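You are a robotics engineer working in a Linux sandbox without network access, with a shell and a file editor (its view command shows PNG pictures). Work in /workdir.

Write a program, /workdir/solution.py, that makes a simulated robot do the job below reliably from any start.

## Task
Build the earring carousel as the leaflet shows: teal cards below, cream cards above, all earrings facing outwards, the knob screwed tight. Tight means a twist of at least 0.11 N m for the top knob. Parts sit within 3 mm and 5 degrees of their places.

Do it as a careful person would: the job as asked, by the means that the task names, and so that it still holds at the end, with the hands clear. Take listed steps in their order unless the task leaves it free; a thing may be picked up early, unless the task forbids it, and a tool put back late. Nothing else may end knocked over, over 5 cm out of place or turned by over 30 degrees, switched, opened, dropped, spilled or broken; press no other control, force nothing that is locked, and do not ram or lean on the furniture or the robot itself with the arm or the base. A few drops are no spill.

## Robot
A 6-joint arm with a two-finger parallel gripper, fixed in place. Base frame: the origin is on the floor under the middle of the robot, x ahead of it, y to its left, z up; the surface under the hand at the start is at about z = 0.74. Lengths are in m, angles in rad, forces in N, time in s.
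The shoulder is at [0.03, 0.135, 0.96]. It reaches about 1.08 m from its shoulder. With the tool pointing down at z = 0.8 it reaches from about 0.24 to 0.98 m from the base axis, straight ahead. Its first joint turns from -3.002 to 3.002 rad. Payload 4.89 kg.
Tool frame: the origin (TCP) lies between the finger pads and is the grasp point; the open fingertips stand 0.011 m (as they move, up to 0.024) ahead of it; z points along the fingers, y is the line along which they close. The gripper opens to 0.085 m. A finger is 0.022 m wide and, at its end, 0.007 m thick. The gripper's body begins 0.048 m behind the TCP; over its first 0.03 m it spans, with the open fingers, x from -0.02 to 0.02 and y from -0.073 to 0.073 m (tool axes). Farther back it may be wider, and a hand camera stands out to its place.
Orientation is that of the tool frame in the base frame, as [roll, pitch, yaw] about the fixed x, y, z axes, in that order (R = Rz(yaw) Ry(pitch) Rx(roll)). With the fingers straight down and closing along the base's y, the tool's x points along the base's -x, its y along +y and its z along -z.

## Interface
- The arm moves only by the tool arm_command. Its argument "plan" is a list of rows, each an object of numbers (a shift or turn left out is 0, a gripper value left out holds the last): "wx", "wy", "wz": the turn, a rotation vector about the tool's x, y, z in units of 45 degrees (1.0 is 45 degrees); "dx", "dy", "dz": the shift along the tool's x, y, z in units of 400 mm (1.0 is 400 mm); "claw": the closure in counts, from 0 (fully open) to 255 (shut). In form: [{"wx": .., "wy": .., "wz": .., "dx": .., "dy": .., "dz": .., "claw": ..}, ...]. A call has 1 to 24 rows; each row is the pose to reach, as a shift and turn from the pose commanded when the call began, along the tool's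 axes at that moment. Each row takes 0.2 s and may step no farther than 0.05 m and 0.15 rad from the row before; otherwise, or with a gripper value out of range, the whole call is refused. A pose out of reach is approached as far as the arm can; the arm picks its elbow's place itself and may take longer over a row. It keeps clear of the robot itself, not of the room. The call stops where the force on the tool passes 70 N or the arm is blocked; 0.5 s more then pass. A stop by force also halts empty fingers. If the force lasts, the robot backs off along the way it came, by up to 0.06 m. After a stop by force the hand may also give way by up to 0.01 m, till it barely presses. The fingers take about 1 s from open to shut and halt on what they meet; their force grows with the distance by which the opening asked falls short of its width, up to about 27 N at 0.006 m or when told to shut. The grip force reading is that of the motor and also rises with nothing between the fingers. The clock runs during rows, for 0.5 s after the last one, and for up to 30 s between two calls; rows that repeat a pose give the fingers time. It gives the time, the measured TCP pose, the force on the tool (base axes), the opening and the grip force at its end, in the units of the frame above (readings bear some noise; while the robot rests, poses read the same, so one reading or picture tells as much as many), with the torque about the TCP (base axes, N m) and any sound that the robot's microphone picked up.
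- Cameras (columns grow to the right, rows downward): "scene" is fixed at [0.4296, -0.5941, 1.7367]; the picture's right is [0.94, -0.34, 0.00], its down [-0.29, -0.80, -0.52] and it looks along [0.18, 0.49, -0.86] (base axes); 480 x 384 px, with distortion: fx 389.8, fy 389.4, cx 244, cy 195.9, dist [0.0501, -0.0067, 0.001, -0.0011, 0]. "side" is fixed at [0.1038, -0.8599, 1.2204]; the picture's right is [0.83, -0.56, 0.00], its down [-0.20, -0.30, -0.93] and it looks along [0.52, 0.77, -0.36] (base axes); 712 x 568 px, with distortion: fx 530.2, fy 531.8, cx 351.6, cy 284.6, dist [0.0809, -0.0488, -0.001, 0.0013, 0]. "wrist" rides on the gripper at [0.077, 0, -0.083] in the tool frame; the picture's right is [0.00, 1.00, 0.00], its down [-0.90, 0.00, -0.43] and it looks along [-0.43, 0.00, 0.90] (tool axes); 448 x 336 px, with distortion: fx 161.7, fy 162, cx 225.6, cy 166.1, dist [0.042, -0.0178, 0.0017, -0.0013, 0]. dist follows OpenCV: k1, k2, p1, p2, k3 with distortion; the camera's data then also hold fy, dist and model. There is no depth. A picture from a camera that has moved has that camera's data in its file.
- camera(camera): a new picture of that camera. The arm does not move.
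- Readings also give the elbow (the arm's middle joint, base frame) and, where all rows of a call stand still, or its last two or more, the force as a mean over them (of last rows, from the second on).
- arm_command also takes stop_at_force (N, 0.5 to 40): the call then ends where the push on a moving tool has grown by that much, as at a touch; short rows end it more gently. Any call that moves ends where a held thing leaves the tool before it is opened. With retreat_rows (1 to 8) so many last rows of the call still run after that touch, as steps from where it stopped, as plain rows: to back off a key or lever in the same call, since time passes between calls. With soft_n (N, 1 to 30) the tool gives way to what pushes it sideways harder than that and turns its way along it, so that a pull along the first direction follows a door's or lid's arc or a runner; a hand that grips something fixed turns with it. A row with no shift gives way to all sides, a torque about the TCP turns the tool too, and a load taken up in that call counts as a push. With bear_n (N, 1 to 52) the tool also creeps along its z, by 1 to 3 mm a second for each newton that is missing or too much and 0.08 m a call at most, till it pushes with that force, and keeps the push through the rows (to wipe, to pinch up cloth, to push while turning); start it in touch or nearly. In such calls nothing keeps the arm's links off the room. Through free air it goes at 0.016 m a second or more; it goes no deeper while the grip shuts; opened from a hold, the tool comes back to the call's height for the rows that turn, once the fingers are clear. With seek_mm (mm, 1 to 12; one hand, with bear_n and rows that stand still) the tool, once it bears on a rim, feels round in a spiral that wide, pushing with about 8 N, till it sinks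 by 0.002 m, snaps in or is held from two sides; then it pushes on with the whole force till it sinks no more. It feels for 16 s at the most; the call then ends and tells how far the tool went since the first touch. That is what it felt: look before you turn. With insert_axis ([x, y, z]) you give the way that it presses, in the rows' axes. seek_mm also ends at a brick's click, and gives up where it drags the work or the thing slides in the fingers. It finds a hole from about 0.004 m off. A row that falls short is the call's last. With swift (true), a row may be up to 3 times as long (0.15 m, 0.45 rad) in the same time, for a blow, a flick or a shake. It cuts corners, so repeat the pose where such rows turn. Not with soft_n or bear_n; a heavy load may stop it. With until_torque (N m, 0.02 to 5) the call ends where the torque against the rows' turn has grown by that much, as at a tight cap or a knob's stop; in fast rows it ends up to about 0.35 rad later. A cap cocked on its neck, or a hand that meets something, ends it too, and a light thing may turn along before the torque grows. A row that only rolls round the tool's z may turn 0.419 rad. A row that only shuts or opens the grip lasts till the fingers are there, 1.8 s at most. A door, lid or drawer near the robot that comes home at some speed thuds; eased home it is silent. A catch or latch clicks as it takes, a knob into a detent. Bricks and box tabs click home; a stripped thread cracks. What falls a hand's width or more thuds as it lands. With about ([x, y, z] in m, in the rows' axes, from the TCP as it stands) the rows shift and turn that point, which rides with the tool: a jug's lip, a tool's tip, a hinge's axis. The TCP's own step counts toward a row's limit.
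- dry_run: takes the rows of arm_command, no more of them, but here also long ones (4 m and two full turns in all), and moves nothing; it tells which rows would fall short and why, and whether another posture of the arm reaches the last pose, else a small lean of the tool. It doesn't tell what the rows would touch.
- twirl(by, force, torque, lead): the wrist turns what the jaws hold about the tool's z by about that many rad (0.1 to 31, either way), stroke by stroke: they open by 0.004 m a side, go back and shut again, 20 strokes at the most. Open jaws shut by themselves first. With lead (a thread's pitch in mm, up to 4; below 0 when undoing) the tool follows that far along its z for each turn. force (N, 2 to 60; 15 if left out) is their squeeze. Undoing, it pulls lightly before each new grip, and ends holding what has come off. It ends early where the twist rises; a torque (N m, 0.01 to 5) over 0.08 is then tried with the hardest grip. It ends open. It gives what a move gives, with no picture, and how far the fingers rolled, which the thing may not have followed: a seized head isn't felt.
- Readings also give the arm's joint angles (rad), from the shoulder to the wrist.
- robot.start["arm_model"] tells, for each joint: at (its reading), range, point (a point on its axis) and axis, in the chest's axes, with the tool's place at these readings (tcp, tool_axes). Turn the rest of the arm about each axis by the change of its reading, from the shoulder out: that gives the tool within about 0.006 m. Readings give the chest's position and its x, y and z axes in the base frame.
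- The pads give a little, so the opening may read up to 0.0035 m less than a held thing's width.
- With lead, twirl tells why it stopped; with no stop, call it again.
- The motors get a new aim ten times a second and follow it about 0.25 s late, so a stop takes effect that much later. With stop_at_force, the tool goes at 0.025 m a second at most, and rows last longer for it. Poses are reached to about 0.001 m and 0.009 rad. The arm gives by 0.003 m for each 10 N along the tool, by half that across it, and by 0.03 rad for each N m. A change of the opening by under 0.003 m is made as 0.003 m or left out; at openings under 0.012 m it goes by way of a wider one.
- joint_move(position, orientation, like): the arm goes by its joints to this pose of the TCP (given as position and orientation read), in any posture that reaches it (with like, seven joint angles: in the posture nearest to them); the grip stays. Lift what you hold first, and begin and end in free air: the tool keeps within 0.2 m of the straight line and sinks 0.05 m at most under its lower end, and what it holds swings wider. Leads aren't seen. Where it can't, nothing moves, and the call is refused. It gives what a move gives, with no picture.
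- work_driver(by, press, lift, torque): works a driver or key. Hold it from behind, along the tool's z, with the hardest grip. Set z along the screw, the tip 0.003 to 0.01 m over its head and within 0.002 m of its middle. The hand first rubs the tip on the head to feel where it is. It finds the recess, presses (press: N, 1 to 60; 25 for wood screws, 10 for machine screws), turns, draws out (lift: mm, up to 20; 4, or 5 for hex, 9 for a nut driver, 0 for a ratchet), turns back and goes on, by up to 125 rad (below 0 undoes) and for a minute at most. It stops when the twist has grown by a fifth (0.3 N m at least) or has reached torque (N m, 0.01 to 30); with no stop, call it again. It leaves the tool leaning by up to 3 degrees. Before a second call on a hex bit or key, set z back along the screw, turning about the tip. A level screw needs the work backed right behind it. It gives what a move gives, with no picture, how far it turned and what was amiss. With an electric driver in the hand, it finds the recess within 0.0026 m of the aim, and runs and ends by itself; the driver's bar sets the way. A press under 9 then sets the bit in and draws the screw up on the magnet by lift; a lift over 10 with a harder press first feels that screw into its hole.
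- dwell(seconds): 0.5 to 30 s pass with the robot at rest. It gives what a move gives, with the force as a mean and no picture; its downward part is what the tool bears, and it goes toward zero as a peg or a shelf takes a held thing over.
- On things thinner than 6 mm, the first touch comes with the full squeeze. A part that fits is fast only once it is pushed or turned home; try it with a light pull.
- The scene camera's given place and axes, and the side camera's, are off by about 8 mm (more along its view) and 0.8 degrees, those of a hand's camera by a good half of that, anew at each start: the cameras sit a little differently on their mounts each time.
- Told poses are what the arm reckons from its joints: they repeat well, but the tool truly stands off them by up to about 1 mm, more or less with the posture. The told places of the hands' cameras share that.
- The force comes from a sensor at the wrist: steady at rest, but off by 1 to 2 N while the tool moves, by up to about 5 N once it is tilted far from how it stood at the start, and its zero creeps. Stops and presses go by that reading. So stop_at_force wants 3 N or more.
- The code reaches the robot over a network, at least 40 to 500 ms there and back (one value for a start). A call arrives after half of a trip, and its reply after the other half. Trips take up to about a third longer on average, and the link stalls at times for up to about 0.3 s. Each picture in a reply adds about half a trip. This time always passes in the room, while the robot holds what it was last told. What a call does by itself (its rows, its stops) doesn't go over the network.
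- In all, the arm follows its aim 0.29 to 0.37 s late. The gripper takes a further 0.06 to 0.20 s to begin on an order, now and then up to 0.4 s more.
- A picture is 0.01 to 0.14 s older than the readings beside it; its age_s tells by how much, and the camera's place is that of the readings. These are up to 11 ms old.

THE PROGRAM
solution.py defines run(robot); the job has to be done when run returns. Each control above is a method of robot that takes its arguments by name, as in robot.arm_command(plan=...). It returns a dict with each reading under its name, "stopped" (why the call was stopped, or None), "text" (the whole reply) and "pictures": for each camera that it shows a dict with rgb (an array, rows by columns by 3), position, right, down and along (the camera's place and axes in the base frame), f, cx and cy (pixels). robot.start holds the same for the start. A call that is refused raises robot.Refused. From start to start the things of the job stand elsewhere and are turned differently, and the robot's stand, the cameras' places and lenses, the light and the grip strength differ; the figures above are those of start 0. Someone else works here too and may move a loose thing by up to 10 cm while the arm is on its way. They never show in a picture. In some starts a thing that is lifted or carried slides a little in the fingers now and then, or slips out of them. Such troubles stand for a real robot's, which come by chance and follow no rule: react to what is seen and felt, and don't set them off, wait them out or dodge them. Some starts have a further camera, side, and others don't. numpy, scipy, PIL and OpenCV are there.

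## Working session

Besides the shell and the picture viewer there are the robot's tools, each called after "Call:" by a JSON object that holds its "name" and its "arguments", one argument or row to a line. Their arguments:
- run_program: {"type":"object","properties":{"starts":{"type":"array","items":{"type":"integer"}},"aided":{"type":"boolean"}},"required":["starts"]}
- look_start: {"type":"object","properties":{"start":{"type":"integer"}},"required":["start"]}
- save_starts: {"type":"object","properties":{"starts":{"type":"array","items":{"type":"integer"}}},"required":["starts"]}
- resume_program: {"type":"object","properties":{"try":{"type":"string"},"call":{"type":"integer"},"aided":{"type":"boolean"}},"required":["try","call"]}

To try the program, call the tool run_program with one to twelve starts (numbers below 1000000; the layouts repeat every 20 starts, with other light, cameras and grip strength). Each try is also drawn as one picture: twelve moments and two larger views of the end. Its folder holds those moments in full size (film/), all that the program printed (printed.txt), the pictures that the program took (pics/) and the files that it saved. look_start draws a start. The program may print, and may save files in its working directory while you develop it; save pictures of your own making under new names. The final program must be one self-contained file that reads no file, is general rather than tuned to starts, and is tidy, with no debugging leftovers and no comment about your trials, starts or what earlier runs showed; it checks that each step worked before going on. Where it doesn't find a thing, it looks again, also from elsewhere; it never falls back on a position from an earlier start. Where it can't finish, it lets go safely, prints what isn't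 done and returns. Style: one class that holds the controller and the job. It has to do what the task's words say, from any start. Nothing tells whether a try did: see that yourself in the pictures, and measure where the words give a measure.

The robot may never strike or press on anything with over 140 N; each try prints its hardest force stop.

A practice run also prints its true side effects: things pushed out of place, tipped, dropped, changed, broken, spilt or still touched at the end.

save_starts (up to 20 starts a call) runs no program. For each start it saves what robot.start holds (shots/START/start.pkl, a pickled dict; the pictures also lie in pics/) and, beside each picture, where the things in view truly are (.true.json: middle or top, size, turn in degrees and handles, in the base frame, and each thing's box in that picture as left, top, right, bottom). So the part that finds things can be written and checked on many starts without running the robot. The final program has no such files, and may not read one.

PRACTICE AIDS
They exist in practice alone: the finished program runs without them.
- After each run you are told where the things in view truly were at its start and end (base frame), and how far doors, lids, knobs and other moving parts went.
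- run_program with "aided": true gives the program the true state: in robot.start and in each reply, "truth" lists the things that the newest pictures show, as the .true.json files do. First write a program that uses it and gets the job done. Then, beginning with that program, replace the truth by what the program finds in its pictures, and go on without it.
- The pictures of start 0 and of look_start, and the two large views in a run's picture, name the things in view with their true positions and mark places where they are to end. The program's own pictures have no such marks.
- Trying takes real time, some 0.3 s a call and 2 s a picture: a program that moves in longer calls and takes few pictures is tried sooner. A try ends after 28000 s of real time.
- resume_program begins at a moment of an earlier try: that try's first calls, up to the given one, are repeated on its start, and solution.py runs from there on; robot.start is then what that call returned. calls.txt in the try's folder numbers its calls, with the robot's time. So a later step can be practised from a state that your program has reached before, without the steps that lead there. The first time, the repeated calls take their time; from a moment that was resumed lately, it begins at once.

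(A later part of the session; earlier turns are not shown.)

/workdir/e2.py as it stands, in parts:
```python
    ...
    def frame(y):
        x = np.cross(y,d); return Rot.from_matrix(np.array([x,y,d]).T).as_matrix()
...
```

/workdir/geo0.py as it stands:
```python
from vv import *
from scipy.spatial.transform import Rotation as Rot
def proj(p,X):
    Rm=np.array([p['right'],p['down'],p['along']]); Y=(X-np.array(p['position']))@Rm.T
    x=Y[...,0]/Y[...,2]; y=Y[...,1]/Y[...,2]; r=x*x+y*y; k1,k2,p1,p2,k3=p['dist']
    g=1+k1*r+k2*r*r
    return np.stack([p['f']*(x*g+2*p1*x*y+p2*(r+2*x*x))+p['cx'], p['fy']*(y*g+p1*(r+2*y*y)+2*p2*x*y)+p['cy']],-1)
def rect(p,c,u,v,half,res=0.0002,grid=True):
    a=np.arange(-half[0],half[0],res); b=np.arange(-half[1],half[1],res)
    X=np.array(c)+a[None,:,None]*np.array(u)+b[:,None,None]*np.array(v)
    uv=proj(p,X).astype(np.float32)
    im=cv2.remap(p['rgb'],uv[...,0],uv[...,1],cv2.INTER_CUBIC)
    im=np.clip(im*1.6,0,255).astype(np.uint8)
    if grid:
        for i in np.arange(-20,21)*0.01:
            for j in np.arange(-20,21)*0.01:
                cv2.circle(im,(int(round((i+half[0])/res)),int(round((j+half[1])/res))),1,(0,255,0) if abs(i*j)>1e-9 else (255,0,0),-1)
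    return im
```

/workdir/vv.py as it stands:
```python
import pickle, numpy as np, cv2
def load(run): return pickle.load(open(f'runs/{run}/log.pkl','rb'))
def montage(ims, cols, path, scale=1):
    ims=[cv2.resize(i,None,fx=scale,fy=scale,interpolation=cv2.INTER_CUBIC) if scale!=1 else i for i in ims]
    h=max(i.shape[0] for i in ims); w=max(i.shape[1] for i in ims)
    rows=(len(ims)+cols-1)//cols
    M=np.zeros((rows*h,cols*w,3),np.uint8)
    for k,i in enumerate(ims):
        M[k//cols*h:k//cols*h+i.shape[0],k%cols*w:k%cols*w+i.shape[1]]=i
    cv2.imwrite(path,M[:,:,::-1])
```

View /workdir/v/a.png

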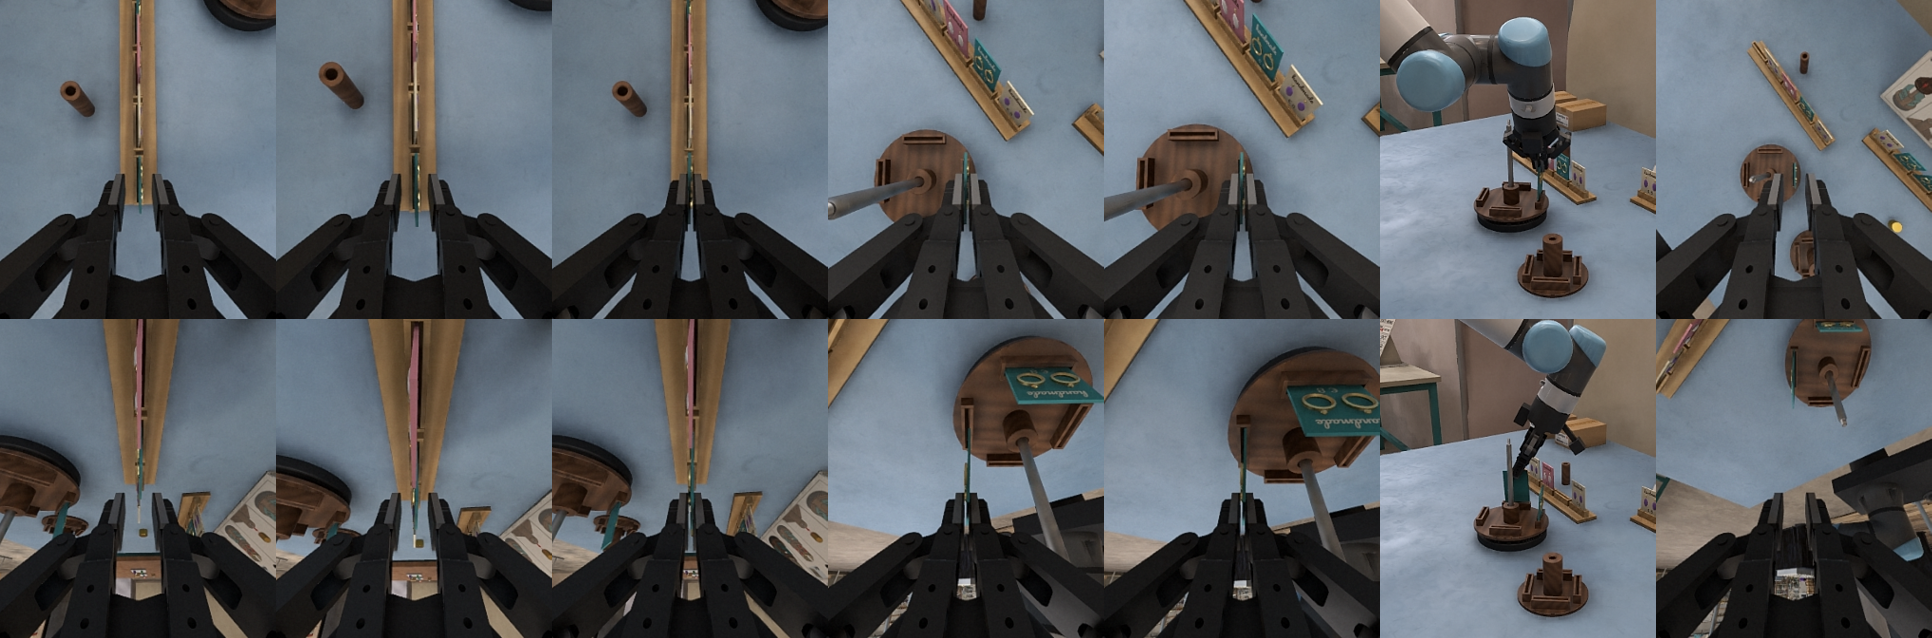

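```bash
cd /workdir; python3 - <<'E'
from geo0 import *
L=load('005_start0')
ims=[]
for i in (1,2,4,8,9,11):
    im=L[i][2]['pictures']['wrist']['rgb']
    im=(255*(im/255.)**0.6).astype(np.uint8)
    ims.append(im[100:260,205:245])
montage(ims,6,'v/a.png',6)
L=load('002_start0')
p=L[5][2]['pictures']['wrist']
a=np.radians(-94); u=np.array([np.cos(a),np.sin(a),0])
montage([rect(p,np.array([0.717,0.175,0.782]),u,[0,0,-1],(0.07,0.04),0.00015)],1,'v/b.png')
E
```

```text
(no output)
```

View /workdir/v/a.png

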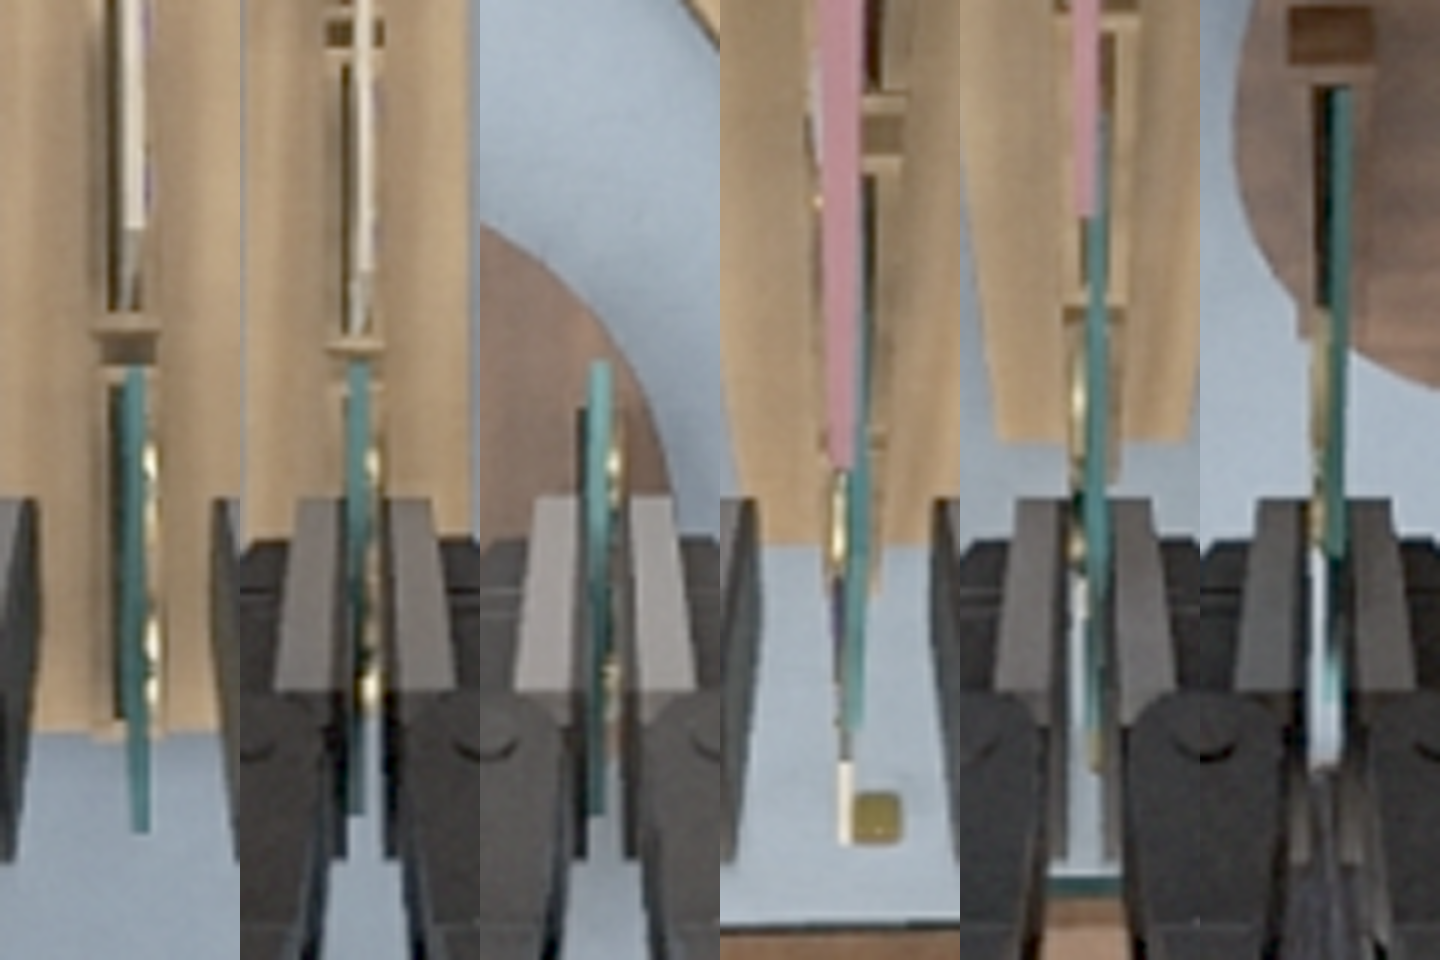

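View /workdir/v/b.png

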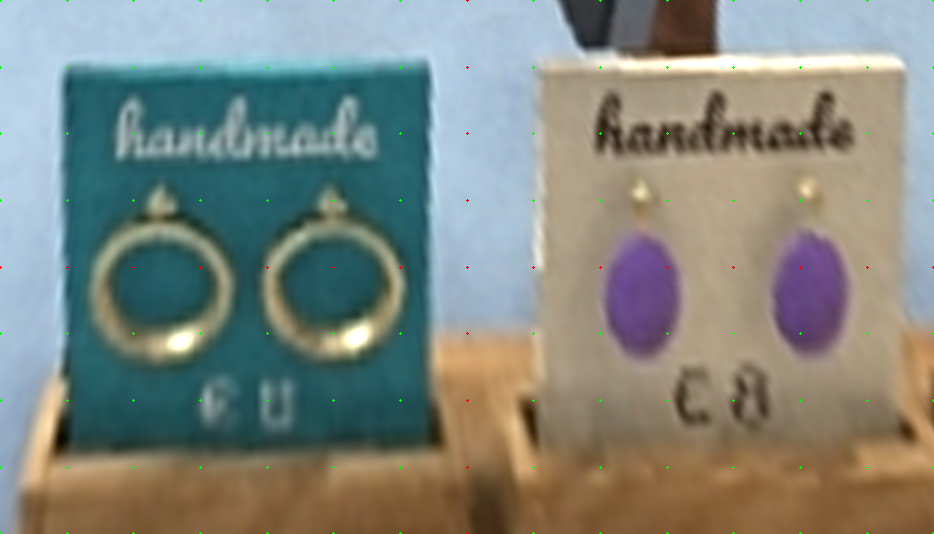

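```bash
mkdir -p /workdir/src; cd /workdir; cat > src/a_geom.py <<'E'
"""Builds the earring carousel: ring, large tier, teal cards, spacer, small tier, knob, cream cards.

Every part is a set of convex prisms. The same models serve to measure the parts in the hand camera's
pictures, to plan grips and paths that touch nothing, and to check each step. Poses are 4 x 4 matrices;
a part's origin is the middle of its underside, and a card's earrings face along its x axis.
"""
from types import SimpleNamespace

import cv2
import numpy as np
from scipy import ndimage
from scipy.spatial import cKDTree
from scipy.spatial.transform import Rotation

MM = 0.001
DEG = np.pi / 180
UP = np.array([0.0, 0.0, 1.0])


# ---------------------------------------------------------------------------------------------- geometry

def shift(x=0.0, y=0.0, z=0.0):
    pose = np.eye(4)
    pose[:3, 3] = x, y, z
    return pose


def turn(x=0.0, y=0.0, z=0.0):
    """The pose that turns by this rotation vector."""
    pose = np.eye(4)
    pose[:3, :3] = cv2.Rodrigues(np.array([x, y, z], float))[0]
    return pose


def nudge(step):
    """The pose for a six-vector of shift and rotation vector."""
    return shift(*step[:3]) @ turn(*step[3:])


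def step_between(a, b):
    """The six-vector that leads from pose a to pose b, along a's axes."""
    delta = inverse(a) @ b
    return np.r_[delta[:3, 3], Rotation.from_matrix(delta[:3, :3]).as_rotvec()]


def inverse(pose):
    return np.linalg.inv(pose)


def apply(pose, points):
    return np.asarray(points) @ pose[:3, :3].T + pose[:3, 3]


def unit(v):
    return v / (np.linalg.norm(v, axis=-1, keepdims=True) + 1e-12)


def wrap(angle, period=2 * np.pi):
    return (angle + period / 2) % period - period / 2


def heading(pose):
    return np.arctan2(pose[1, 0], pose[0, 0])


def prism(outline, bottom, top):
    """Corners of an upright prism, from sizes in mm: first the bottom face, then the top face."""
    outline = np.asarray(outline, float)
    return np.vstack([np.c_[outline, np.full(len(outline), z)] for z in (bottom, top)]) * MM


def cylinder(radius, bottom, top):
    angles = np.linspace(0, 2 * np.pi, 64 if radius > 30 else 32, endpoint=False)
    return prism(radius * np.c_[np.cos(angles), np.sin(angles)], bottom, top)


def block(x0, x1, y0, y1, bottom, top):
    return prism([(x0, y0), (x1, y0), (x1, y1), (x0, y1)], bottom, top)
E
cat > dev_geo.py <<'E'
# bundle adjustment with free dimensions, to measure the parts
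exec(open('src/a_geom.py').read())
import pickle
from scipy.optimize import least_squares
def mkview(p):
    told=np.eye(4); told[:3,:3]=Rotation.from_matrix(np.array([p['right'],p['down'],p['along']]).T).as_matrix(); told[:3,3]=p['position']
    return SimpleNamespace(rgb=p['rgb'].astype(np.float32),told=told,f=np.array([p['f'],p['fy']]),c=np.array([p['cx'],p['cy']]),dist=np.array(p['dist']))
def pixels(v,Y):
    x=Y[...,0]/Y[...,2]; y=Y[...,1]/Y[...,2]; r=x*x+y*y; k1,k2,p1,p2,k3=v.dist; g=1+k1*r+k2*r*r
    return np.stack([x*g+2*p1*x*y+p2*(r+2*x*x), y*g+p1*(r+2*y*y)+2*p2*x*y],-1)*v.f+v.c
def hull(Y):
    q=(Y[:,:2]/Y[:,2:]).astype(np.float32); i=cv2.convexHull(q,returnPoints=False)[:,0]; return i,q[i]
def inside(poly,q,m):
    e=np.roll(poly,-1,0)-poly; n=unit(np.c_[e[:,1],-e[:,0]])
    return (((q[:,None]-poly[None])*n).sum(-1)).max(1)<m
def sample(v,Y,step=2.0):
    i,poly=hull(Y); j=np.roll(i,-1)
    L=np.linalg.norm(np.roll(poly,-1,0)-poly,axis=1)*v.f[0]; cum=np.r_[0,np.cumsum(L)]
    s=np.arange(step/2,cum[-1],step); k=np.searchsorted(cum,s)-1; t=(s-cum[k])/L[k]
    return i[k],j[k],t
def search(v,uv,n,w,reach):
    o=np.arange(-reach-1,reach+1.01,0.25); P=(uv[:,None]+o[None,:,None]*n[:,None]).astype(np.float32)
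    prof=cv2.remap(v.rgb@np.array(w,np.float32),P[...,0],P[...,1],cv2.INTER_CUBIC,borderMode=cv2.BORDER_REPLICATE)
    g=ndimage.gaussian_filter1d(prof,2.0,axis=1,order=1)[:,3:-3]*4; o=o[3:-3]
    k=np.clip(g.argmax(1),1,len(o)-2); r=np.arange(len(k)); a,b,c=g[r,k-1],g[r,k],g[r,k+1]
    ok=(b>=a)&(b>=c)&(b>5)
    return o[k]+0.25*np.clip(0.5*(a-c)/np.minimum(a-2*b+c,-1e-6),-1,1),b,ok
BLUE=(0,0,1); RED=(1,0,0)
def tier(G,n):
    R,rho,H=G[n+'R'],G[n+'rho'],G[n+'H']
    S=[(cylinder(R,0,G['plate']),BLUE),(cylinder(G['hub'],G['plate'],H),None)]; M=[(cylinder(G['hole'],H,H),RED),(cylinder(G['hub'],H,H),(-1,0,0))]
    for k in range(4):
        T=turn(z=k*np.pi/2)
        S.append((apply(T,block(rho-G['ow'],rho+G['ow'],-G['ol'],G['ol'],G['plate'],G['ph'])),BLUE))
        M.append((apply(T,block(rho-G['iw'],rho+G['iw'],-G['il'],G['il'],G['ph'],G['ph'])),RED))
    return S,M
def model(G,n):
    if n in('L','S'): return tier(G,n)
    if n=='F': return [(cylinder(G['FR'],0,G['FH']),BLUE),(cylinder(5,16,203),None)],[]
    if n=='R': return [(cylinder(G['RR'],0,10),BLUE)],[(cylinder(G['Rh'],10,10),RED)]
    if n=='K': return [(cylinder(G['KR'],0,18),BLUE)],[]
    if n=='T': return [(cylinder(G['TR'],0,55),BLUE)],[(cylinder(G['Th'],55,55),RED)]
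    if n in('A','B'): 
        S=[(block(-G['rw'],G['rw'],-G['rl'],G['rl'],0,G['rh']),(-1,0,1))]
        for k in range(-2,3): S+=[(block(-6,6,68*k-30,68*k+30,6,23),None),(block(-2,2,68*k-27,68*k+27,6,77),None)]
        return S,[]
G=dict(LR=75.5,Lrho=59,LH=40,SR=58.5,Srho=40,SH=70,plate=6,hub=16.4,hole=6,ow=6,ol=30,ph=21,iw=3,il=27.5,FR=70,FH=16,RR=16.4,Rh=6,KR=13,TR=11.5,Th=6,rw=25,rl=170,rh=8)
fixed=['LH','SH']
poses=dict(L=[0.469,0.152,-132*DEG],S=[0.49,-0.281,-128*DEG],F=[0.538,-0.06,0],R=[0.797,0.428,0],K=[0.694,-0.358,0],T=[0.786,0.105,0],A=[0.711,0.073,176*DEG])
Lg=pickle.load(open('runs/002_start0/log.pkl','rb'))
V=[mkview(l[2]['pictures']['wrist']) for l in Lg[:13]]
L4=pickle.load(open('runs/004_start0/log.pkl','rb')); V+=[mkview(L4[0][2]['pictures']['wrist']),mkview([l for l in L4 if l[0]=='pre'][1][2]['pictures']['wrist'])]
keys=[k for k in G if k not in fixed]; names=list(poses)
x=np.r_[[0,0,0,0,0,0,0],[G[k] for k in keys],np.concatenate([np.array(poses[n])*1000 for n in names])]
def unpack(x):
    g=dict(G); g.update(zip(keys,x[7:7+len(keys)])); P=x[7+len(keys):].reshape(-1,3)/1000
    return nudge(x[:6]/1000),g,{n:shift(p[0],p[1],0.74+x[6]/1000)@turn(z=p[2]) for n,p in zip(names,P)}
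x0=x.copy()
for it,reach in enumerate((7,5,3,2,1.5,1.5)):
    C,g,P=unpack(x); obs=[]
    for vi,v in enumerate(V):
        W=inverse(v.told@C); dark=ndimage.binary_dilation((np.arange(336)[:,None]>188)&(v.rgb.max(2)<75)&(np.abs(v.rgb[...,0]-v.rgb[...,2])<14),iterations=4)
        for n in names:
            S,M=model(g,n); A=W@P[n]
            if apply(A,S[0][0])[:,2].min()<0.05 or np.linalg.norm(A[:3,3])>0.36: continue
            for pi,(X,w) in enumerate(S+M):
                if w is None or (it<2 and pi>0): continue
                Y=apply(A,X); i,j,t=sample(v,Y); Z=Y[i]*(1-t[:,None])+Y[j]*t[:,None]; q=Z[:,:2]/Z[:,2:]
                keep=np.abs(q).max(1)<1.2
                for si,(O,_) in enumerate(S):
                    if si==pi: continue
                    if pi>=len(S):
                        if O[:,2].max()<X[0,2]+0.001: continue
                        O=np.c_[O[:,:2],np.maximum(O[:,2],X[0,2])]
                    keep&=~inside(hull(apply(A,O))[1],q,0.008)
                uv=pixels(v,Z); e=pixels(v,Z+(Y[j]-Y[i])*0.01)-uv; nn=unit(np.c_[e[:,1],-e[:,0]])
                keep&=(uv>8).all(1)&(uv<[440,328]).all(1)
                u=np.clip(uv,0,[447,335]).astype(int); keep&=~dark[u[:,1],u[:,0]]
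                if keep.sum()<3: continue
                i,j,t,uv,nn=i[keep],j[keep],t[keep],uv[keep],nn[keep]
                d,b,ok=search(v,uv,nn,w,reach)
                if ok.sum(): obs.append((vi,n,pi,i[ok],j[ok],t[ok],(uv+d[:,None]*nn)[ok],nn[ok]))
    def res(x):
        C,g,P=unpack(x); ms={n:sum(model(g,n),[]) for n in names}; out=[]
        for vi,n,pi,i,j,t,uv,nn in obs:
            Y=apply(inverse(V[vi].told@C)@P[n],ms[n][pi][0]); Z=Y[i]*(1-t[:,None])+Y[j]*t[:,None]
            out.append(((pixels(V[vi],Z)-uv)*nn).sum(1))
        return np.r_[np.concatenate(out),(x-x0)*0.02,(x-x0)[7:7+len(keys)]*(10 if it<2 else 0.02)]
    r=least_squares(res,x,loss='soft_l1',f_scale=0.3,max_nfev=15,diff_step=None); x=r.x
    print(it,len(r.fun),np.median(np.abs(r.fun)))
C,g,P=unpack(x); print(np.round(x[:7],2)); print({k:round(float(v),2) for k,v in g.items()}); print({n:np.round(x[7+len(keys):].reshape(-1,3)[i]*[1,1,0.0573],2).tolist() for i,n in enumerate(names)})
E
python3 dev_geo.py
```

```text
0 2386 0.2210571607944618
1 2282 0.17145576513065075
2 4719 0.16833477586776038
3 4685 0.16193416507460248
4 4678 0.15952511580196446
5 4675 0.1592266565753699
[0.13 3.12 2.64 1.47 1.   5.65 0.17]
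{'LR': 74.8, 'Lrho': 58.03, 'LH': 40.0, 'SR': 57.96, 'Srho': 40.09, 'SH': 70.0, 'plate': 5.67, 'hub': 15.67, 'hole': 5.44, 'ow': 6.12, 'ol': 29.89, 'ph': 20.9, 'iw': 2.75, 'il': 27.04, 'FR': 69.1, 'FH': 15.31, 'RR': 15.95, 'Rh': 5.99, 'KR': 12.28, 'TR': 10.8, 'Th': 5.56, 'rw': 24.83, 'rl': 169.85, 'rh': 7.02}
{'L': [468.35, 151.98, -131.73], 'S': [489.23, -281.38, -127.88], 'F': [537.82, -59.76, 1.59], 'R': [796.67, 427.96, -0.79], 'K': [693.02, -358.99, -0.01], 'T': [785.31, 104.68, 0.1], 'A': [710.6, 72.64, 176.34]}
```

Call:
{"name": "save_starts", "arguments": {
  "starts": [100,101,102,103,104,105,106,107,108,109,110,111,112,113,114,115,116,117,118,119]
}}

```text
shots/100: start.pkl, pics/000_scene.true.json, pics/000_wrist.true.json, pics/000_side.true.json
shots/101: start.pkl, pics/000_scene.true.json, pics/000_wrist.true.json, pics/000_side.true.json
shots/102: start.pkl, pics/000_scene.true.json, pics/000_wrist.true.json, pics/000_side.true.json
shots/103: start.pkl, pics/000_scene.true.json, pics/000_wrist.true.json, pics/000_side.true.json
shots/104: start.pkl, pics/000_scene.true.json, pics/000_wrist.true.json, pics/000_side.true.json
shots/105: start.pkl, pics/000_scene.true.json, pics/000_wrist.true.json, pics/000_side.true.json
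shots/106: start.pkl, pics/000_scene.true.json, pics/000_wrist.true.json, pics/000_side.true.json
shots/107: start.pkl, pics/000_scene.true.json, pics/000_wrist.true.json, pics/000_side.true.json
shots/108: start.pkl, pics/000_scene.true.json, pics/000_wrist.true.json, pics/000_side.true.json
shots/109: start.pkl, pics/000_scene.true.json, pics/000_wrist.true.json, pics/000_side.true.json
shots/110: start.pkl, pics/000_scene.true.json, pics/000_wrist.true.json, pics/000_side.true.json
shots/111: start.pkl, pics/000_scene.true.json, pics/000_wrist.true.json, pics/000_side.true.json
shots/112: start.pkl, pics/000_scene.true.json, pics/000_wrist.true.json, pics/000_side.true.json
shots/113: start.pkl, pics/000_scene.true.json, pics/000_wrist.true.json, pics/000_side.true.json
shots/114: start.pkl, pics/000_scene.true.json, pics/000_wrist.true.json, pics/000_side.true.json
shots/115: start.pkl, pics/000_scene.true.json, pics/000_wrist.true.json, pics/000_side.true.json
shots/116: start.pkl, pics/000_scene.true.json, pics/000_wrist.true.json, pics/000_side.true.json
shots/117: start.pkl, pics/000_scene.true.json, pics/000_wrist.true.json, pics/000_side.true.json
shots/118: start.pkl, pics/000_scene.true.json, pics/000_wrist.true.json, pics/000_side.true.json
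shots/119: start.pkl, pics/000_scene.true.json, pics/000_wrist.true.json, pics/000_side.true.json
```

```bash
cd /workdir; python3 - <<'E'
from vv import *
import os
ims=[]
for s in range(20):
    d=pickle.load(open(f'shots/{s}/start.pkl','rb')); ims.append(d['pictures']['wrist']['rgb'][:270])
montage(ims,5,'v/a.png',0.85)
E
```

```text
(no output)
```

View /workdir/v/a.png

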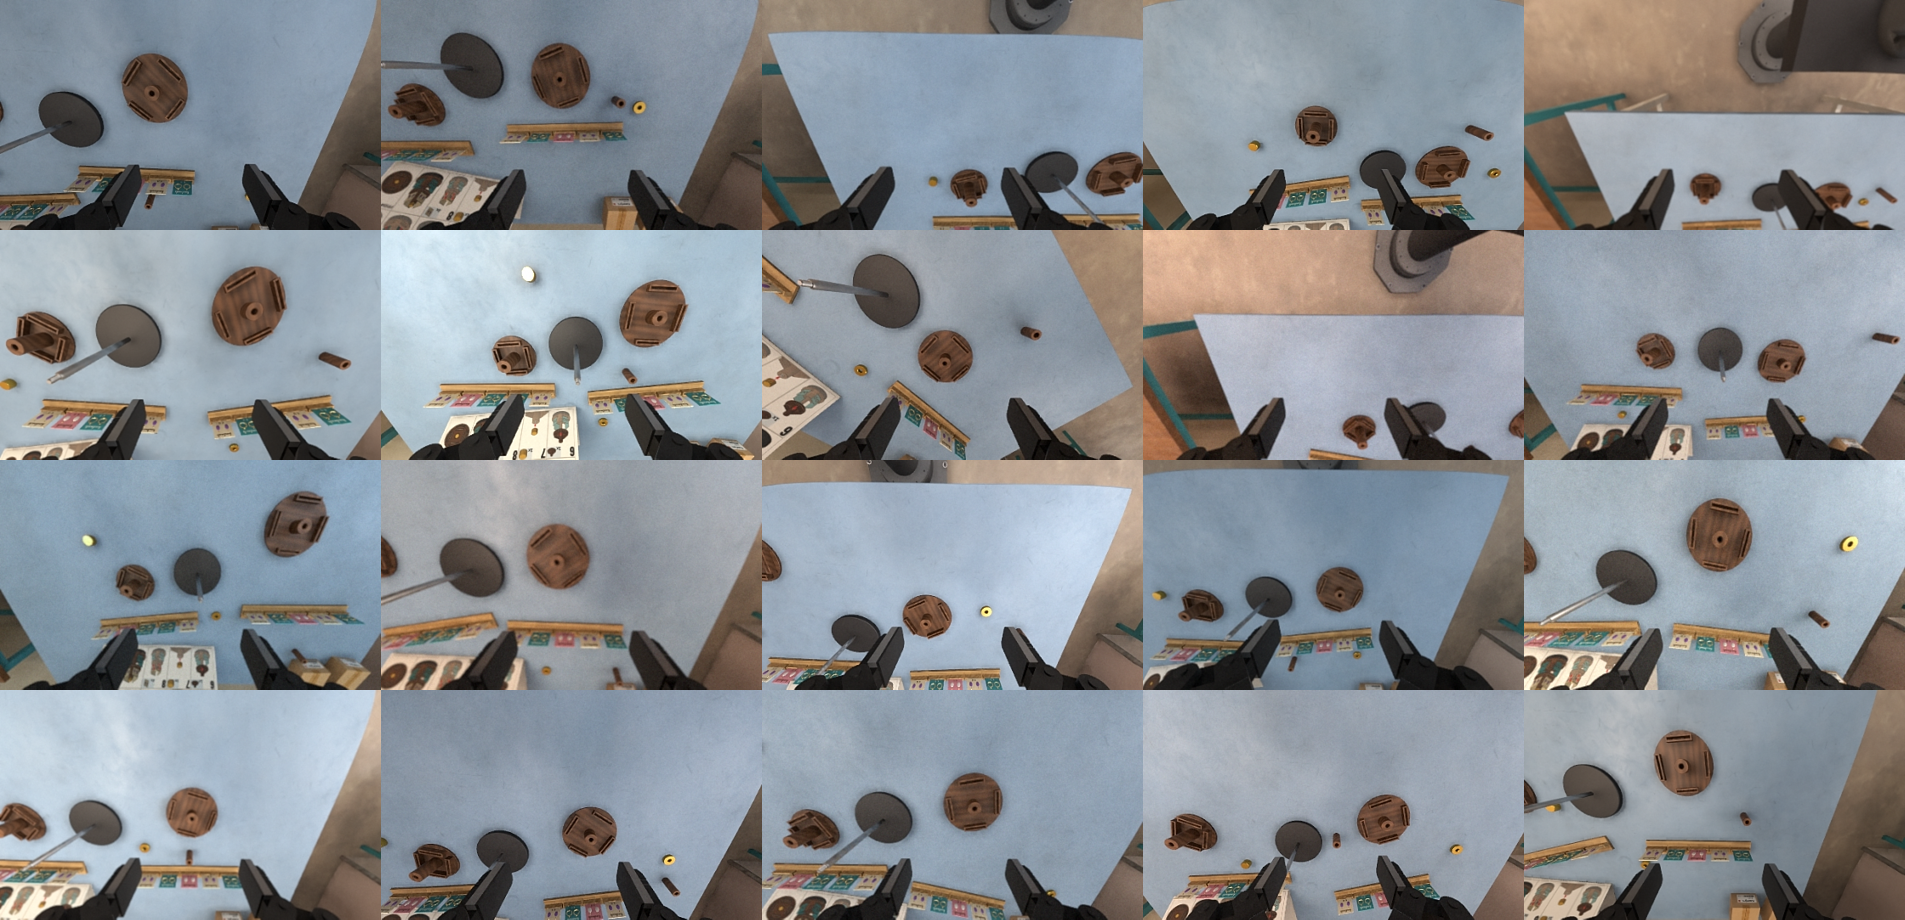

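```bash
cd /workdir; cat > src/a_geom.py <<'E'
"""Builds the earring carousel: ring, large tier, teal cards, spacer, small tier, knob, cream cards.

Every part is a set of convex prisms. The same models serve to measure the parts in the hand camera's
pictures, to plan grips and paths that touch nothing, and to check each step. Poses are 4 x 4 matrices.
A part's origin is the middle of its underside, and a card's earrings face along its x axis.
"""
from functools import lru_cache
from itertools import product
from types import SimpleNamespace

import cv2
import numpy as np
from scipy import ndimage
from scipy.spatial import ConvexHull, cKDTree
from scipy.spatial.transform import Rotation

MM = 0.001
DEG = np.pi / 180
QUARTER = np.pi / 2
DOWN = np.diag([-1.0, 1.0, -1.0, 1.0])


# ------------------------------------------------------------------------------------------------ poses

def shift(x=0.0, y=0.0, z=0.0):
    pose = np.eye(4)
    pose[:3, 3] = x, y, z
    return pose


def turn(x=0.0, y=0.0, z=0.0):
    """The pose that turns by this rotation vector."""
    pose = np.eye(4)
    pose[:3, :3] = cv2.Rodrigues(np.array([x, y, z], float))[0]
    return pose


def nudge(step):
    """The pose for a six-vector of shift and rotation vector."""
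    return shift(*step[:3]) @ turn(*step[3:])


def inverse(pose):
    return np.linalg.inv(pose)


def step_between(a, b):
    """The six-vector that leads from pose a to pose b, along a's axes."""
    delta = inverse(a) @ b
    return np.r_[delta[:3, 3], Rotation.from_matrix(delta[:3, :3]).as_rotvec()]


def apply(pose, points):
    return np.asarray(points) @ pose[:3, :3].T + pose[:3, 3]


def unit(vectors):
    return vectors / (np.linalg.norm(vectors, axis=-1, keepdims=True) + 1e-12)


def wrap(angle, period=2 * np.pi):
    return (angle + period / 2) % period - period / 2


def heading(pose):
    return np.arctan2(pose[1, 0], pose[0, 0])


def apart(a, b):
    """The level distance between two poses."""
    return np.linalg.norm(a[:2, 3] - b[:2, 3])


def hand_at(point, yaw, tilt=0.0):
    """The tool at a point, fingers down. Yaw 0 has the camera towards -x; a positive tilt lowers the camera."""
    return shift(*point) @ turn(z=yaw) @ turn(y=-tilt) @ DOWN


# ------------------------------------------------------------------------------------------------ shapes, sizes in mm

def prism(outline, bottom, top):
    """Corners of an upright prism: first those of the bottom face, then those of the top face."""
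    outline = np.asarray(outline, float)
    return np.vstack([np.c_[outline, np.full(len(outline), z)] for z in (bottom, top)]) * MM


def cylinder(radius, bottom, top):
    angles = np.linspace(0, 2 * np.pi, 64 if radius > 50 else 24, endpoint=False)
    return prism(radius * np.c_[np.cos(angles), np.sin(angles)], bottom, top)


def block(x0, x1, y0, y1, bottom, top):
    return prism([(x0, y0), (x1, y0), (x1, y1), (x0, y1)], bottom, top)


def skin(corners, gap):
    """Points on a prism's surface, about gap apart."""
    def between(a, b):
        count = int(np.linalg.norm(b - a, axis=1).max() / gap) + 2
        return (a + np.linspace(0, 1, count)[:, None, None] * (b - a)).reshape(-1, 3)

    low, high = (between(face, np.roll(face, 1, axis=0)) for face in np.split(corners, 2))
    points = np.vstack([corners, low, high, between(low, high),
                        between(low, low.mean(axis=0)), between(high, high.mean(axis=0))])
    return points[np.unique(np.round(points / gap), axis=0, return_index=True)[1]]


def solid(corners, material=None, gap=4 * MM):
    """A convex prism. Its outline is looked for in pictures only if it has a material."""
    centre = corners.mean(axis=0)
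    return SimpleNamespace(corners=corners, material=material, skin=skin(corners, gap), centre=centre,
                           radius=np.linalg.norm(corners - centre, axis=1).max(),
                           planes=np.unique(ConvexHull(corners).equations.round(6), axis=0))


def shape(solids, hollows=(), **sizes):
    """A rigid model: its solids, and the rims of the dark holes and slots in its upper faces."""
    return SimpleNamespace(solids=solids, hollows=list(hollows), skin=np.vstack([s.skin for s in solids]), **sizes)


def tier_shape(radius, orbit, height):
    quarters = [turn(z=k * QUARTER) for k in range(4)]
    pockets = [solid(apply(q, block(orbit - 6, orbit + 6, -30, 30, 6, 21)), "walnut") for q in quarters]
    slots = [apply(q, block(orbit - 2.8, orbit + 2.8, -27.1, 27.1, 21, 21)) for q in quarters]
    return shape([solid(cylinder(radius, 0, 6), "walnut"), solid(cylinder(16, 6, height), "walnut")] + pockets,
                 slots + [cylinder(5.5, height, height)], radius=radius * MM, height=height * MM, width=32.8 * MM,
                 seats=[q @ shift(orbit * MM, 0, 6 * MM) for q in quarters])


def rack_shape():
    places = [68 * k for k in range(-2, 3)]
    return shape([solid(block(-25, 25, -170, 170, 0, 7.5), "oak")]
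                 + [solid(block(-6, 6, y - 30, y + 30, 8, 23)) for y in places],
                 radius=25 * MM, height=23 * MM, seats=[shift(0, y * MM, 8 * MM) for y in places])


def card_shape(colour):
    return shape([solid(block(-1, 1, -26, 26, 0, 68), colour)], radius=26 * MM, height=68 * MM, width=2 * MM)


def round_shape(radius, height, material, bore=None):
    return shape([solid(cylinder(radius, 0, height), material)], [cylinder(bore, height, height)] if bore else [],
                 radius=radius * MM, height=height * MM, width=(2 * radius + 0.8) * MM)


SHAPES = {
    "foot": shape([solid(cylinder(69.2, 0, 15.5), "black"), solid(cylinder(5, 16, 191)), solid(cylinder(3, 191, 203))],
                  radius=70 * MM, height=203 * MM),
    "ring": round_shape(16, 10, "brass", bore=6),
    "large tier": tier_shape(75, 58, 40),
    "spacer": round_shape(11, 55, "walnut", bore=5.5),
    "small tier": tier_shape(58, 40, 70),
    "knob": round_shape(12.4, 18, "brass"),
    "rack": rack_shape(),
    "teal card": card_shape("teal"),
    "cream card": card_shape("cream"),
    "other card": card_shape(None),
}
SEAT_HEIGHT = {"ring": 16 * MM, "large tier": 26 * MM, "spacer": 66 * MM, "small tier": 121 * MM, "knob": 191 * MM}
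STUD_LENGTH = 12 * MM
SLOT_DEPTH = 15 * MM
FULL_OPENING = 85 * MM


def fingertip(opening):
    """How far the fingertips stand ahead of the TCP: they swing forward as they close."""
    return np.sqrt((57.5 * MM) ** 2 - (opening / 2 - 5.5 * MM) ** 2) - 33 * MM


@lru_cache(maxsize=None)
def hand_shape(opening):
    """The gripper in the tool frame, at an opening given in mm."""
    def across(outline, half_width):
        return prism(outline, -half_width, half_width)[:, [2, 0, 1]]

    def along(outline, half_width):
        return prism(outline, -half_width, half_width)[:, [0, 2, 1]]

    half, tip = opening / 2, fingertip(opening * MM) / MM
    knuckle = np.array([62 + 7 * (opening / 85) ** 0.5 + 1, -62 - 28 * opening / 85])
    pads, backs, links = [], [], []
    for side in (np.array([1, 1]), np.array([-1, 1])):
        pad = [(half, tip), (half + 7, tip), (half + 7, tip - 37.5), (half, tip - 37.5)]
        back = [(half + 7, tip - 6), (half + 14, tip - 7), (half + 14, tip - 40), (half + 7, tip - 40)]
        link = [(half + 1, tip - 38), (half + 30, tip - 42), knuckle + (5 * opening / 85, 4),
                knuckle - (6, 6), (30, -92), (7, -80)]
        pads.append(solid(across(np.array(pad) * side, 11), "black"))
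        backs.append(solid(across(np.array(back) * side, 8)))
        links.append(solid(across(np.array(link) * side, 18), gap=8 * MM))
    palm = solid(across([(-20, -48), (20, -48), (43, -83), (38, -105), (-38, -105), (-43, -83)], 18), gap=8 * MM)
    rear = [solid(corners, gap=8 * MM) for corners in (
        cylinder(39, -190, -104),
        block(-56, -30, -17, 17, -123, -85),
        along([(77, -118), (100, -107), (90, -84), (63, -97)], 14),
        along([(36, -130), (72, -114), (68, -104), (36, -119)], 6))]
    return shape(pads + backs + links + [palm], fingers=np.vstack([s.skin for s in pads + backs]),
                 body=np.vstack([s.skin for s in links + [palm] + rear]))
E
cat > src/b_vision.py <<'E'


# ------------------------------------------------------------------------------------------------ pictures

TABLE_COLOUR = np.array([120.0, 145.0, 170.0])
CREAM = unit(np.array([1.0, 0.94, 0.8]))
# For each material a measure of colour that rises where the material ends, and the least rise per pixel at an edge.
CONTRAST = {
    "walnut": (lambda c: c @ [-0.5, 0.0, 1.0], 8),
    "oak": (lambda c: c @ [-0.7, 0.0, 1.0], 8),
    "brass": (lambda c: c @ [-1.0, 0.0, 1.0], 8),
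    "black": (lambda c: c @ [0.2, 0.4, 0.4], 8),
    "hollow": (lambda c: c @ [0.8, 0.4, 0.0], 5),
    "teal": (lambda c: c @ [1.0, -0.5, -0.4], 5),
    "cream": (lambda c: np.linalg.norm(c - (c @ CREAM)[..., None] * CREAM, axis=-1), 4),
}


def pinhole(picture):
    """The picture without its lens distortion."""
    lens = np.array([[picture["f"], 0, picture["cx"]], [0, picture.get("fy", picture["f"]), picture["cy"]], [0, 0, 1]])
    rgb = np.asarray(picture["rgb"], np.float32)
    maps = cv2.initUndistortRectifyMap(lens, np.array(picture.get("dist", np.zeros(5)), float), None, lens,
                                       rgb.shape[1::-1], cv2.CV_32FC1)
    valid = (maps[0] >= 0) & (maps[0] <= rgb.shape[1] - 1) & (maps[1] >= 0) & (maps[1] <= rgb.shape[0] - 1)
    return SimpleNamespace(rgb=cv2.remap(rgb, *maps, cv2.INTER_LANCZOS4, borderMode=cv2.BORDER_REPLICATE),
                           focal=lens.diagonal()[:2], centre=lens[:2, 2], valid=valid)


def project(view, points):
    """Pixels of points that are given in the camera's frame."""
    return points[..., :2] / np.maximum(points[..., 2:], 5 * MM) * view.focal + view.centre


def pick_pixels(mask, pixels):
    """The mask's values at these pixels; false outside the picture."""
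    cells = np.round(pixels).astype(int)
    within = (cells >= 0).all(axis=-1) & (cells < mask.shape[::-1]).all(axis=-1)
    cells[~within] = 0
    return within & mask[cells[..., 1], cells[..., 0]]


def colours_at(view, pixels):
    """Colours at a two-dimensional array of pixels."""
    pixels = pixels.astype(np.float32)
    return cv2.remap(view.rgb, pixels[..., 0], pixels[..., 1], cv2.INTER_CUBIC, borderMode=cv2.BORDER_REPLICATE)


def cover(view, model, pose):
    """The pixels that a model covers, its pose given in the camera's frame."""
    mask = np.zeros(view.valid.shape, np.uint8)
    for part in model.solids:
        points = apply(pose, part.corners)
        if points[:, 2].max() > 20 * MM:
            cv2.fillConvexPoly(mask, cv2.convexHull(np.round(project(view, points)).astype(np.int32)), 1)
    return mask > 0


def hidden(part, eye, points, margin, behind=False):
    """Which lines of sight pass through a solid before their point, or with behind anywhere. All in its frame."""
    rays = points - eye
    hit = np.linalg.norm(np.cross(unit(rays), part.centre - eye), axis=1) < part.radius + margin
    if hit.any():
        slope = rays[hit] @ part.planes[:, :3].T
        slope[np.abs(slope) < 1e-9] = 1e-9
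        reach = (margin - part.planes[:, :3] @ eye - part.planes[:, 3]) / slope
        enter, leave = np.where(slope < 0, reach, 0).max(axis=1), np.where(slope > 0, reach, np.inf).min(axis=1)
        hit[hit] = (enter < leave) & (behind | (enter < 1))
    return hit


def outline(view, corners, pose):
    """Points along the outline of a convex body as the camera sees it, and their outward normals in the picture."""
    pixels = project(view, apply(pose, corners))
    start = cv2.convexHull(pixels.astype(np.float32), returnPoints=False)[:, 0]
    end = np.roll(start, -1)
    sides = pixels[end] - pixels[start]
    lengths = np.linalg.norm(sides, axis=1)
    counts = np.where(lengths > 1.0, np.clip(np.round(lengths / 2.5), 1, 40), 0).astype(int)
    side = np.repeat(np.arange(len(start)), counts)
    share = (np.arange(len(side)) - np.repeat(np.cumsum(counts) - counts, counts) + 0.5) / counts[side]
    points = corners[start[side]] + share[:, None] * (corners[end[side]] - corners[start[side]])
    return points, unit(sides[side] @ np.array([[0.0, -1.0], [1.0, 0.0]]))


def visible_edges(view, model, pose, others, hollows=True):
    """The edges of a model that should show in a view, as (points, normals, material).

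    others lists (model, pose) of what may hide them. Poses are in the camera's frame.
    """
    eye = inverse(pose)[:3, 3]
    pieces = [(part.corners, part.material, part) for part in model.solids if part.material]
    if hollows:
        pieces += [(rim, "hollow", None) for rim in model.hollows if unit(eye - rim[0])[2] > 0.25]
    neighbours = [(other, inverse(place) @ pose) for other, place in others]
    edges = []
    for corners, material, owner in pieces:
        if apply(pose, corners)[:, 2].min() < 15 * MM:
            continue
        points, normals = outline(view, corners, pose)
        pixels = project(view, apply(pose, points))
        keep = pick_pixels(view.valid, pixels + 5 * normals) & pick_pixels(view.valid, pixels - 5 * normals)
        if not keep.any():
            continue
        margin = 1.3 * np.linalg.norm(points.mean(axis=0) - eye) / view.focal[0]
        for part in model.solids:
            if part is not owner and (owner is not None or part.corners[:, 2].max() > corners[0, 2] + MM):
                keep &= ~hidden(part, eye, points, margin, behind=owner is not None)
        for other, into in neighbours:
            there, seen_from = apply(into, points), apply(into, eye)
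            lifted = there + 1.5 * margin * unit(seen_from - there)
            for part in other.solids:
                keep &= ~hidden(part, seen_from, lifted, margin, behind=part.material == material)
        if keep.any():
            edges.append((points[keep], normals[keep], material))
    return edges


def find_edges(view, pixels, normals, material, reach):
    """How far along its normal each edge point truly lies, in pixels, and whether an edge was found there."""
    measure, least = CONTRAST[material]
    offsets = np.arange(-reach - 1.0, reach + 1.01, 0.25)
    line = pixels[:, None] + offsets[None, :, None] * normals[:, None]
    aside = 0.6 * normals[:, None, ::-1] * [1, -1]
    profile = measure((colours_at(view, line + aside) + colours_at(view, line - aside)) / 2)
    rise = 4 * ndimage.gaussian_filter1d(profile, 2.0, axis=1, order=1)[:, 3:-3]
    peak = np.clip(rise.argmax(axis=1), 1, rise.shape[1] - 2)
    before, top, after = (rise[np.arange(len(peak)), peak + k] for k in (-1, 0, 1))
    fraction = np.clip(0.5 * (before - after) / np.minimum(before - 2 * top + after, -1e-6), -1, 1)
    return offsets[peak + 3] + 0.25 * fraction, (top >= np.maximum(before, after)) & (top > least)


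def align(sights, spread, reaches):
    """Fits parameters so that models' edges meet those in the pictures.

    A sight is (view, model, place, others): place(parameters) is the model's pose in the camera's frame.
    spread is how far each parameter may plausibly be from zero. Returns the parameters and, for each sight,
    the number of edge points that were confirmed and the number that should have been.
    """
    spread = np.asarray(spread, float)
    values = np.zeros(len(spread))
    for reach in reaches:
        rows, misses, tallies = [np.zeros((0, len(spread)))], [np.zeros(0)], []
        for view, model, place, others in sights:
            pose = place(values)
            varied = [place(values + 1e-5 * change) for change in np.eye(len(spread))]
            tally = np.zeros(2)
            for points, normals, material in visible_edges(view, model, pose, others, hollows=reach <= 3):
                pixels = project(view, apply(pose, points))
                miss, found = find_edges(view, pixels, normals, material, reach)
                slopes = [((project(view, apply(p, points)) - pixels) * normals).sum(axis=1) / 1e-5 for p in varied]
                rows.append(np.array(slopes).T[found])
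                misses.append(miss[found])
                tally += (found & (np.abs(miss) < 0.9)).sum(), len(miss)
            tallies.append(tally)
        rows, misses = np.vstack(rows), np.concatenate(misses)
        change = np.zeros(len(spread))
        for scale in np.geomspace(reach, max(0.35, reach / 6), 5):
            weights = 1 / (1 + ((misses - rows @ change) / scale) ** 2) / 0.5 ** 2
            change = np.linalg.solve(rows.T * weights @ rows + np.diag(spread ** -2),
                                     rows.T * weights @ misses - values * spread ** -2)
        values = values + change
    return values, np.array(tallies).reshape(-1, 2)


def bare_table(rgb, usable):
    """The pixels that show the bare table, and its colour: it is the bluest of the large even regions."""
    smooth = cv2.GaussianBlur(np.log(np.maximum(rgb, 0) + 12), (0, 0), 1.3)
    slope = np.sqrt(sum(cv2.Sobel(smooth, cv2.CV_32F, *d, scale=1 / 8) ** 2 for d in ((1, 0), (0, 1))).sum(axis=2))
    regions, count = ndimage.label(ndimage.binary_opening((slope < 0.035) & usable, iterations=2))
    sizes = np.bincount(regions.ravel(), minlength=count + 1)
    tones = {k: np.median(smooth[regions == k], axis=0) for k in range(1, count + 1) if sizes[k] > 60}
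    large = [k for k in tones if sizes[k] > 4000]
    if not large:
        return np.zeros_like(usable), None
    main = max(large, key=lambda k: tones[k] @ [-1, 0, 1] + 0.05 * np.log(sizes[k]))

    def alike(change):
        bright = change.mean(axis=-1)
        return ((change @ [1, 0, -1] < 0.11) & (np.abs(change @ [1, -2, 1]) < 0.16) & (change @ [1, 0, -1] > -0.3)
                & (bright > -0.42) & (bright < 0.3))

    core = np.isin(regions, [k for k in tones if alike(tones[k] - tones[main])])
    weight = cv2.GaussianBlur(core.astype(np.float32), (0, 0), 5)[..., None]
    nearby = (cv2.GaussianBlur(smooth * core[..., None], (0, 0), 5) + 1e-3 * tones[main]) / (weight + 1e-3)
    sharp = cv2.GaussianBlur(np.log(np.maximum(rgb, 0) + 12), (0, 0), 0.8)
    table = ndimage.binary_opening(usable & alike(sharp - nearby))
    return ndimage.binary_propagation(core & table, mask=table), np.exp(tones[main]) - 12
E
cat > t_seg.py <<'E'
exec(open('src/a_geom.py').read()); exec(open('src/b_vision.py').read())
import pickle,sys,time
from vv import montage
M=inverse(shift(0.0772,0,-0.083)@np.array([[0,-.9026,-.4306,0],[1,0,0,0],[0,-.4306,.9026,0],[0,0,0,1]]))
ims=[]
for s in range(int(sys.argv[1]),int(sys.argv[1])+20):
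    d=pickle.load(open(f'shots/{s}/start.pkl','rb')); v=pinhole(d['pictures']['wrist'])
    t=time.time()
    hand=ndimage.binary_dilation(cover(v,hand_shape(85),M),iterations=8)
    m,c=bare_table(v.rgb,v.valid&~hand)
    im=np.clip(v.rgb*TABLE_COLOUR/c,0,255); im[m]=im[m]*[0.3,1,0.3]; im[hand]+=40
    ims.append(np.clip(im,0,255).astype(np.uint8)[:270]); print(s,np.round(c),end='; ')
print(time.time()-t)
montage(ims,5,'v/a.png',0.85)
E
python3 t_seg.py 0
```

```text
0 [128. 144. 160.]; 1 [121. 133. 146.]; 2 [142. 161. 181.]; 3 [145. 159. 170.]; 4 [166. 174. 184.]; 5 [165. 179. 190.]; 6 [182. 202. 214.]; 7 [148. 157. 166.]; 8 [170. 176. 190.]; 9 [155. 166. 179.]; 10 [134. 158. 177.]; 11 [159. 163. 168.]; 12 [170. 186. 204.]; 13 [127. 147. 165.]; 14 [167. 180. 190.]; 15 [186. 202. 217.]; 16 [141. 154. 169.]; 17 [145. 161. 177.]; 18 [157. 166. 178.]; 19 [144. 154. 161.]; 0.07358241081237793
```

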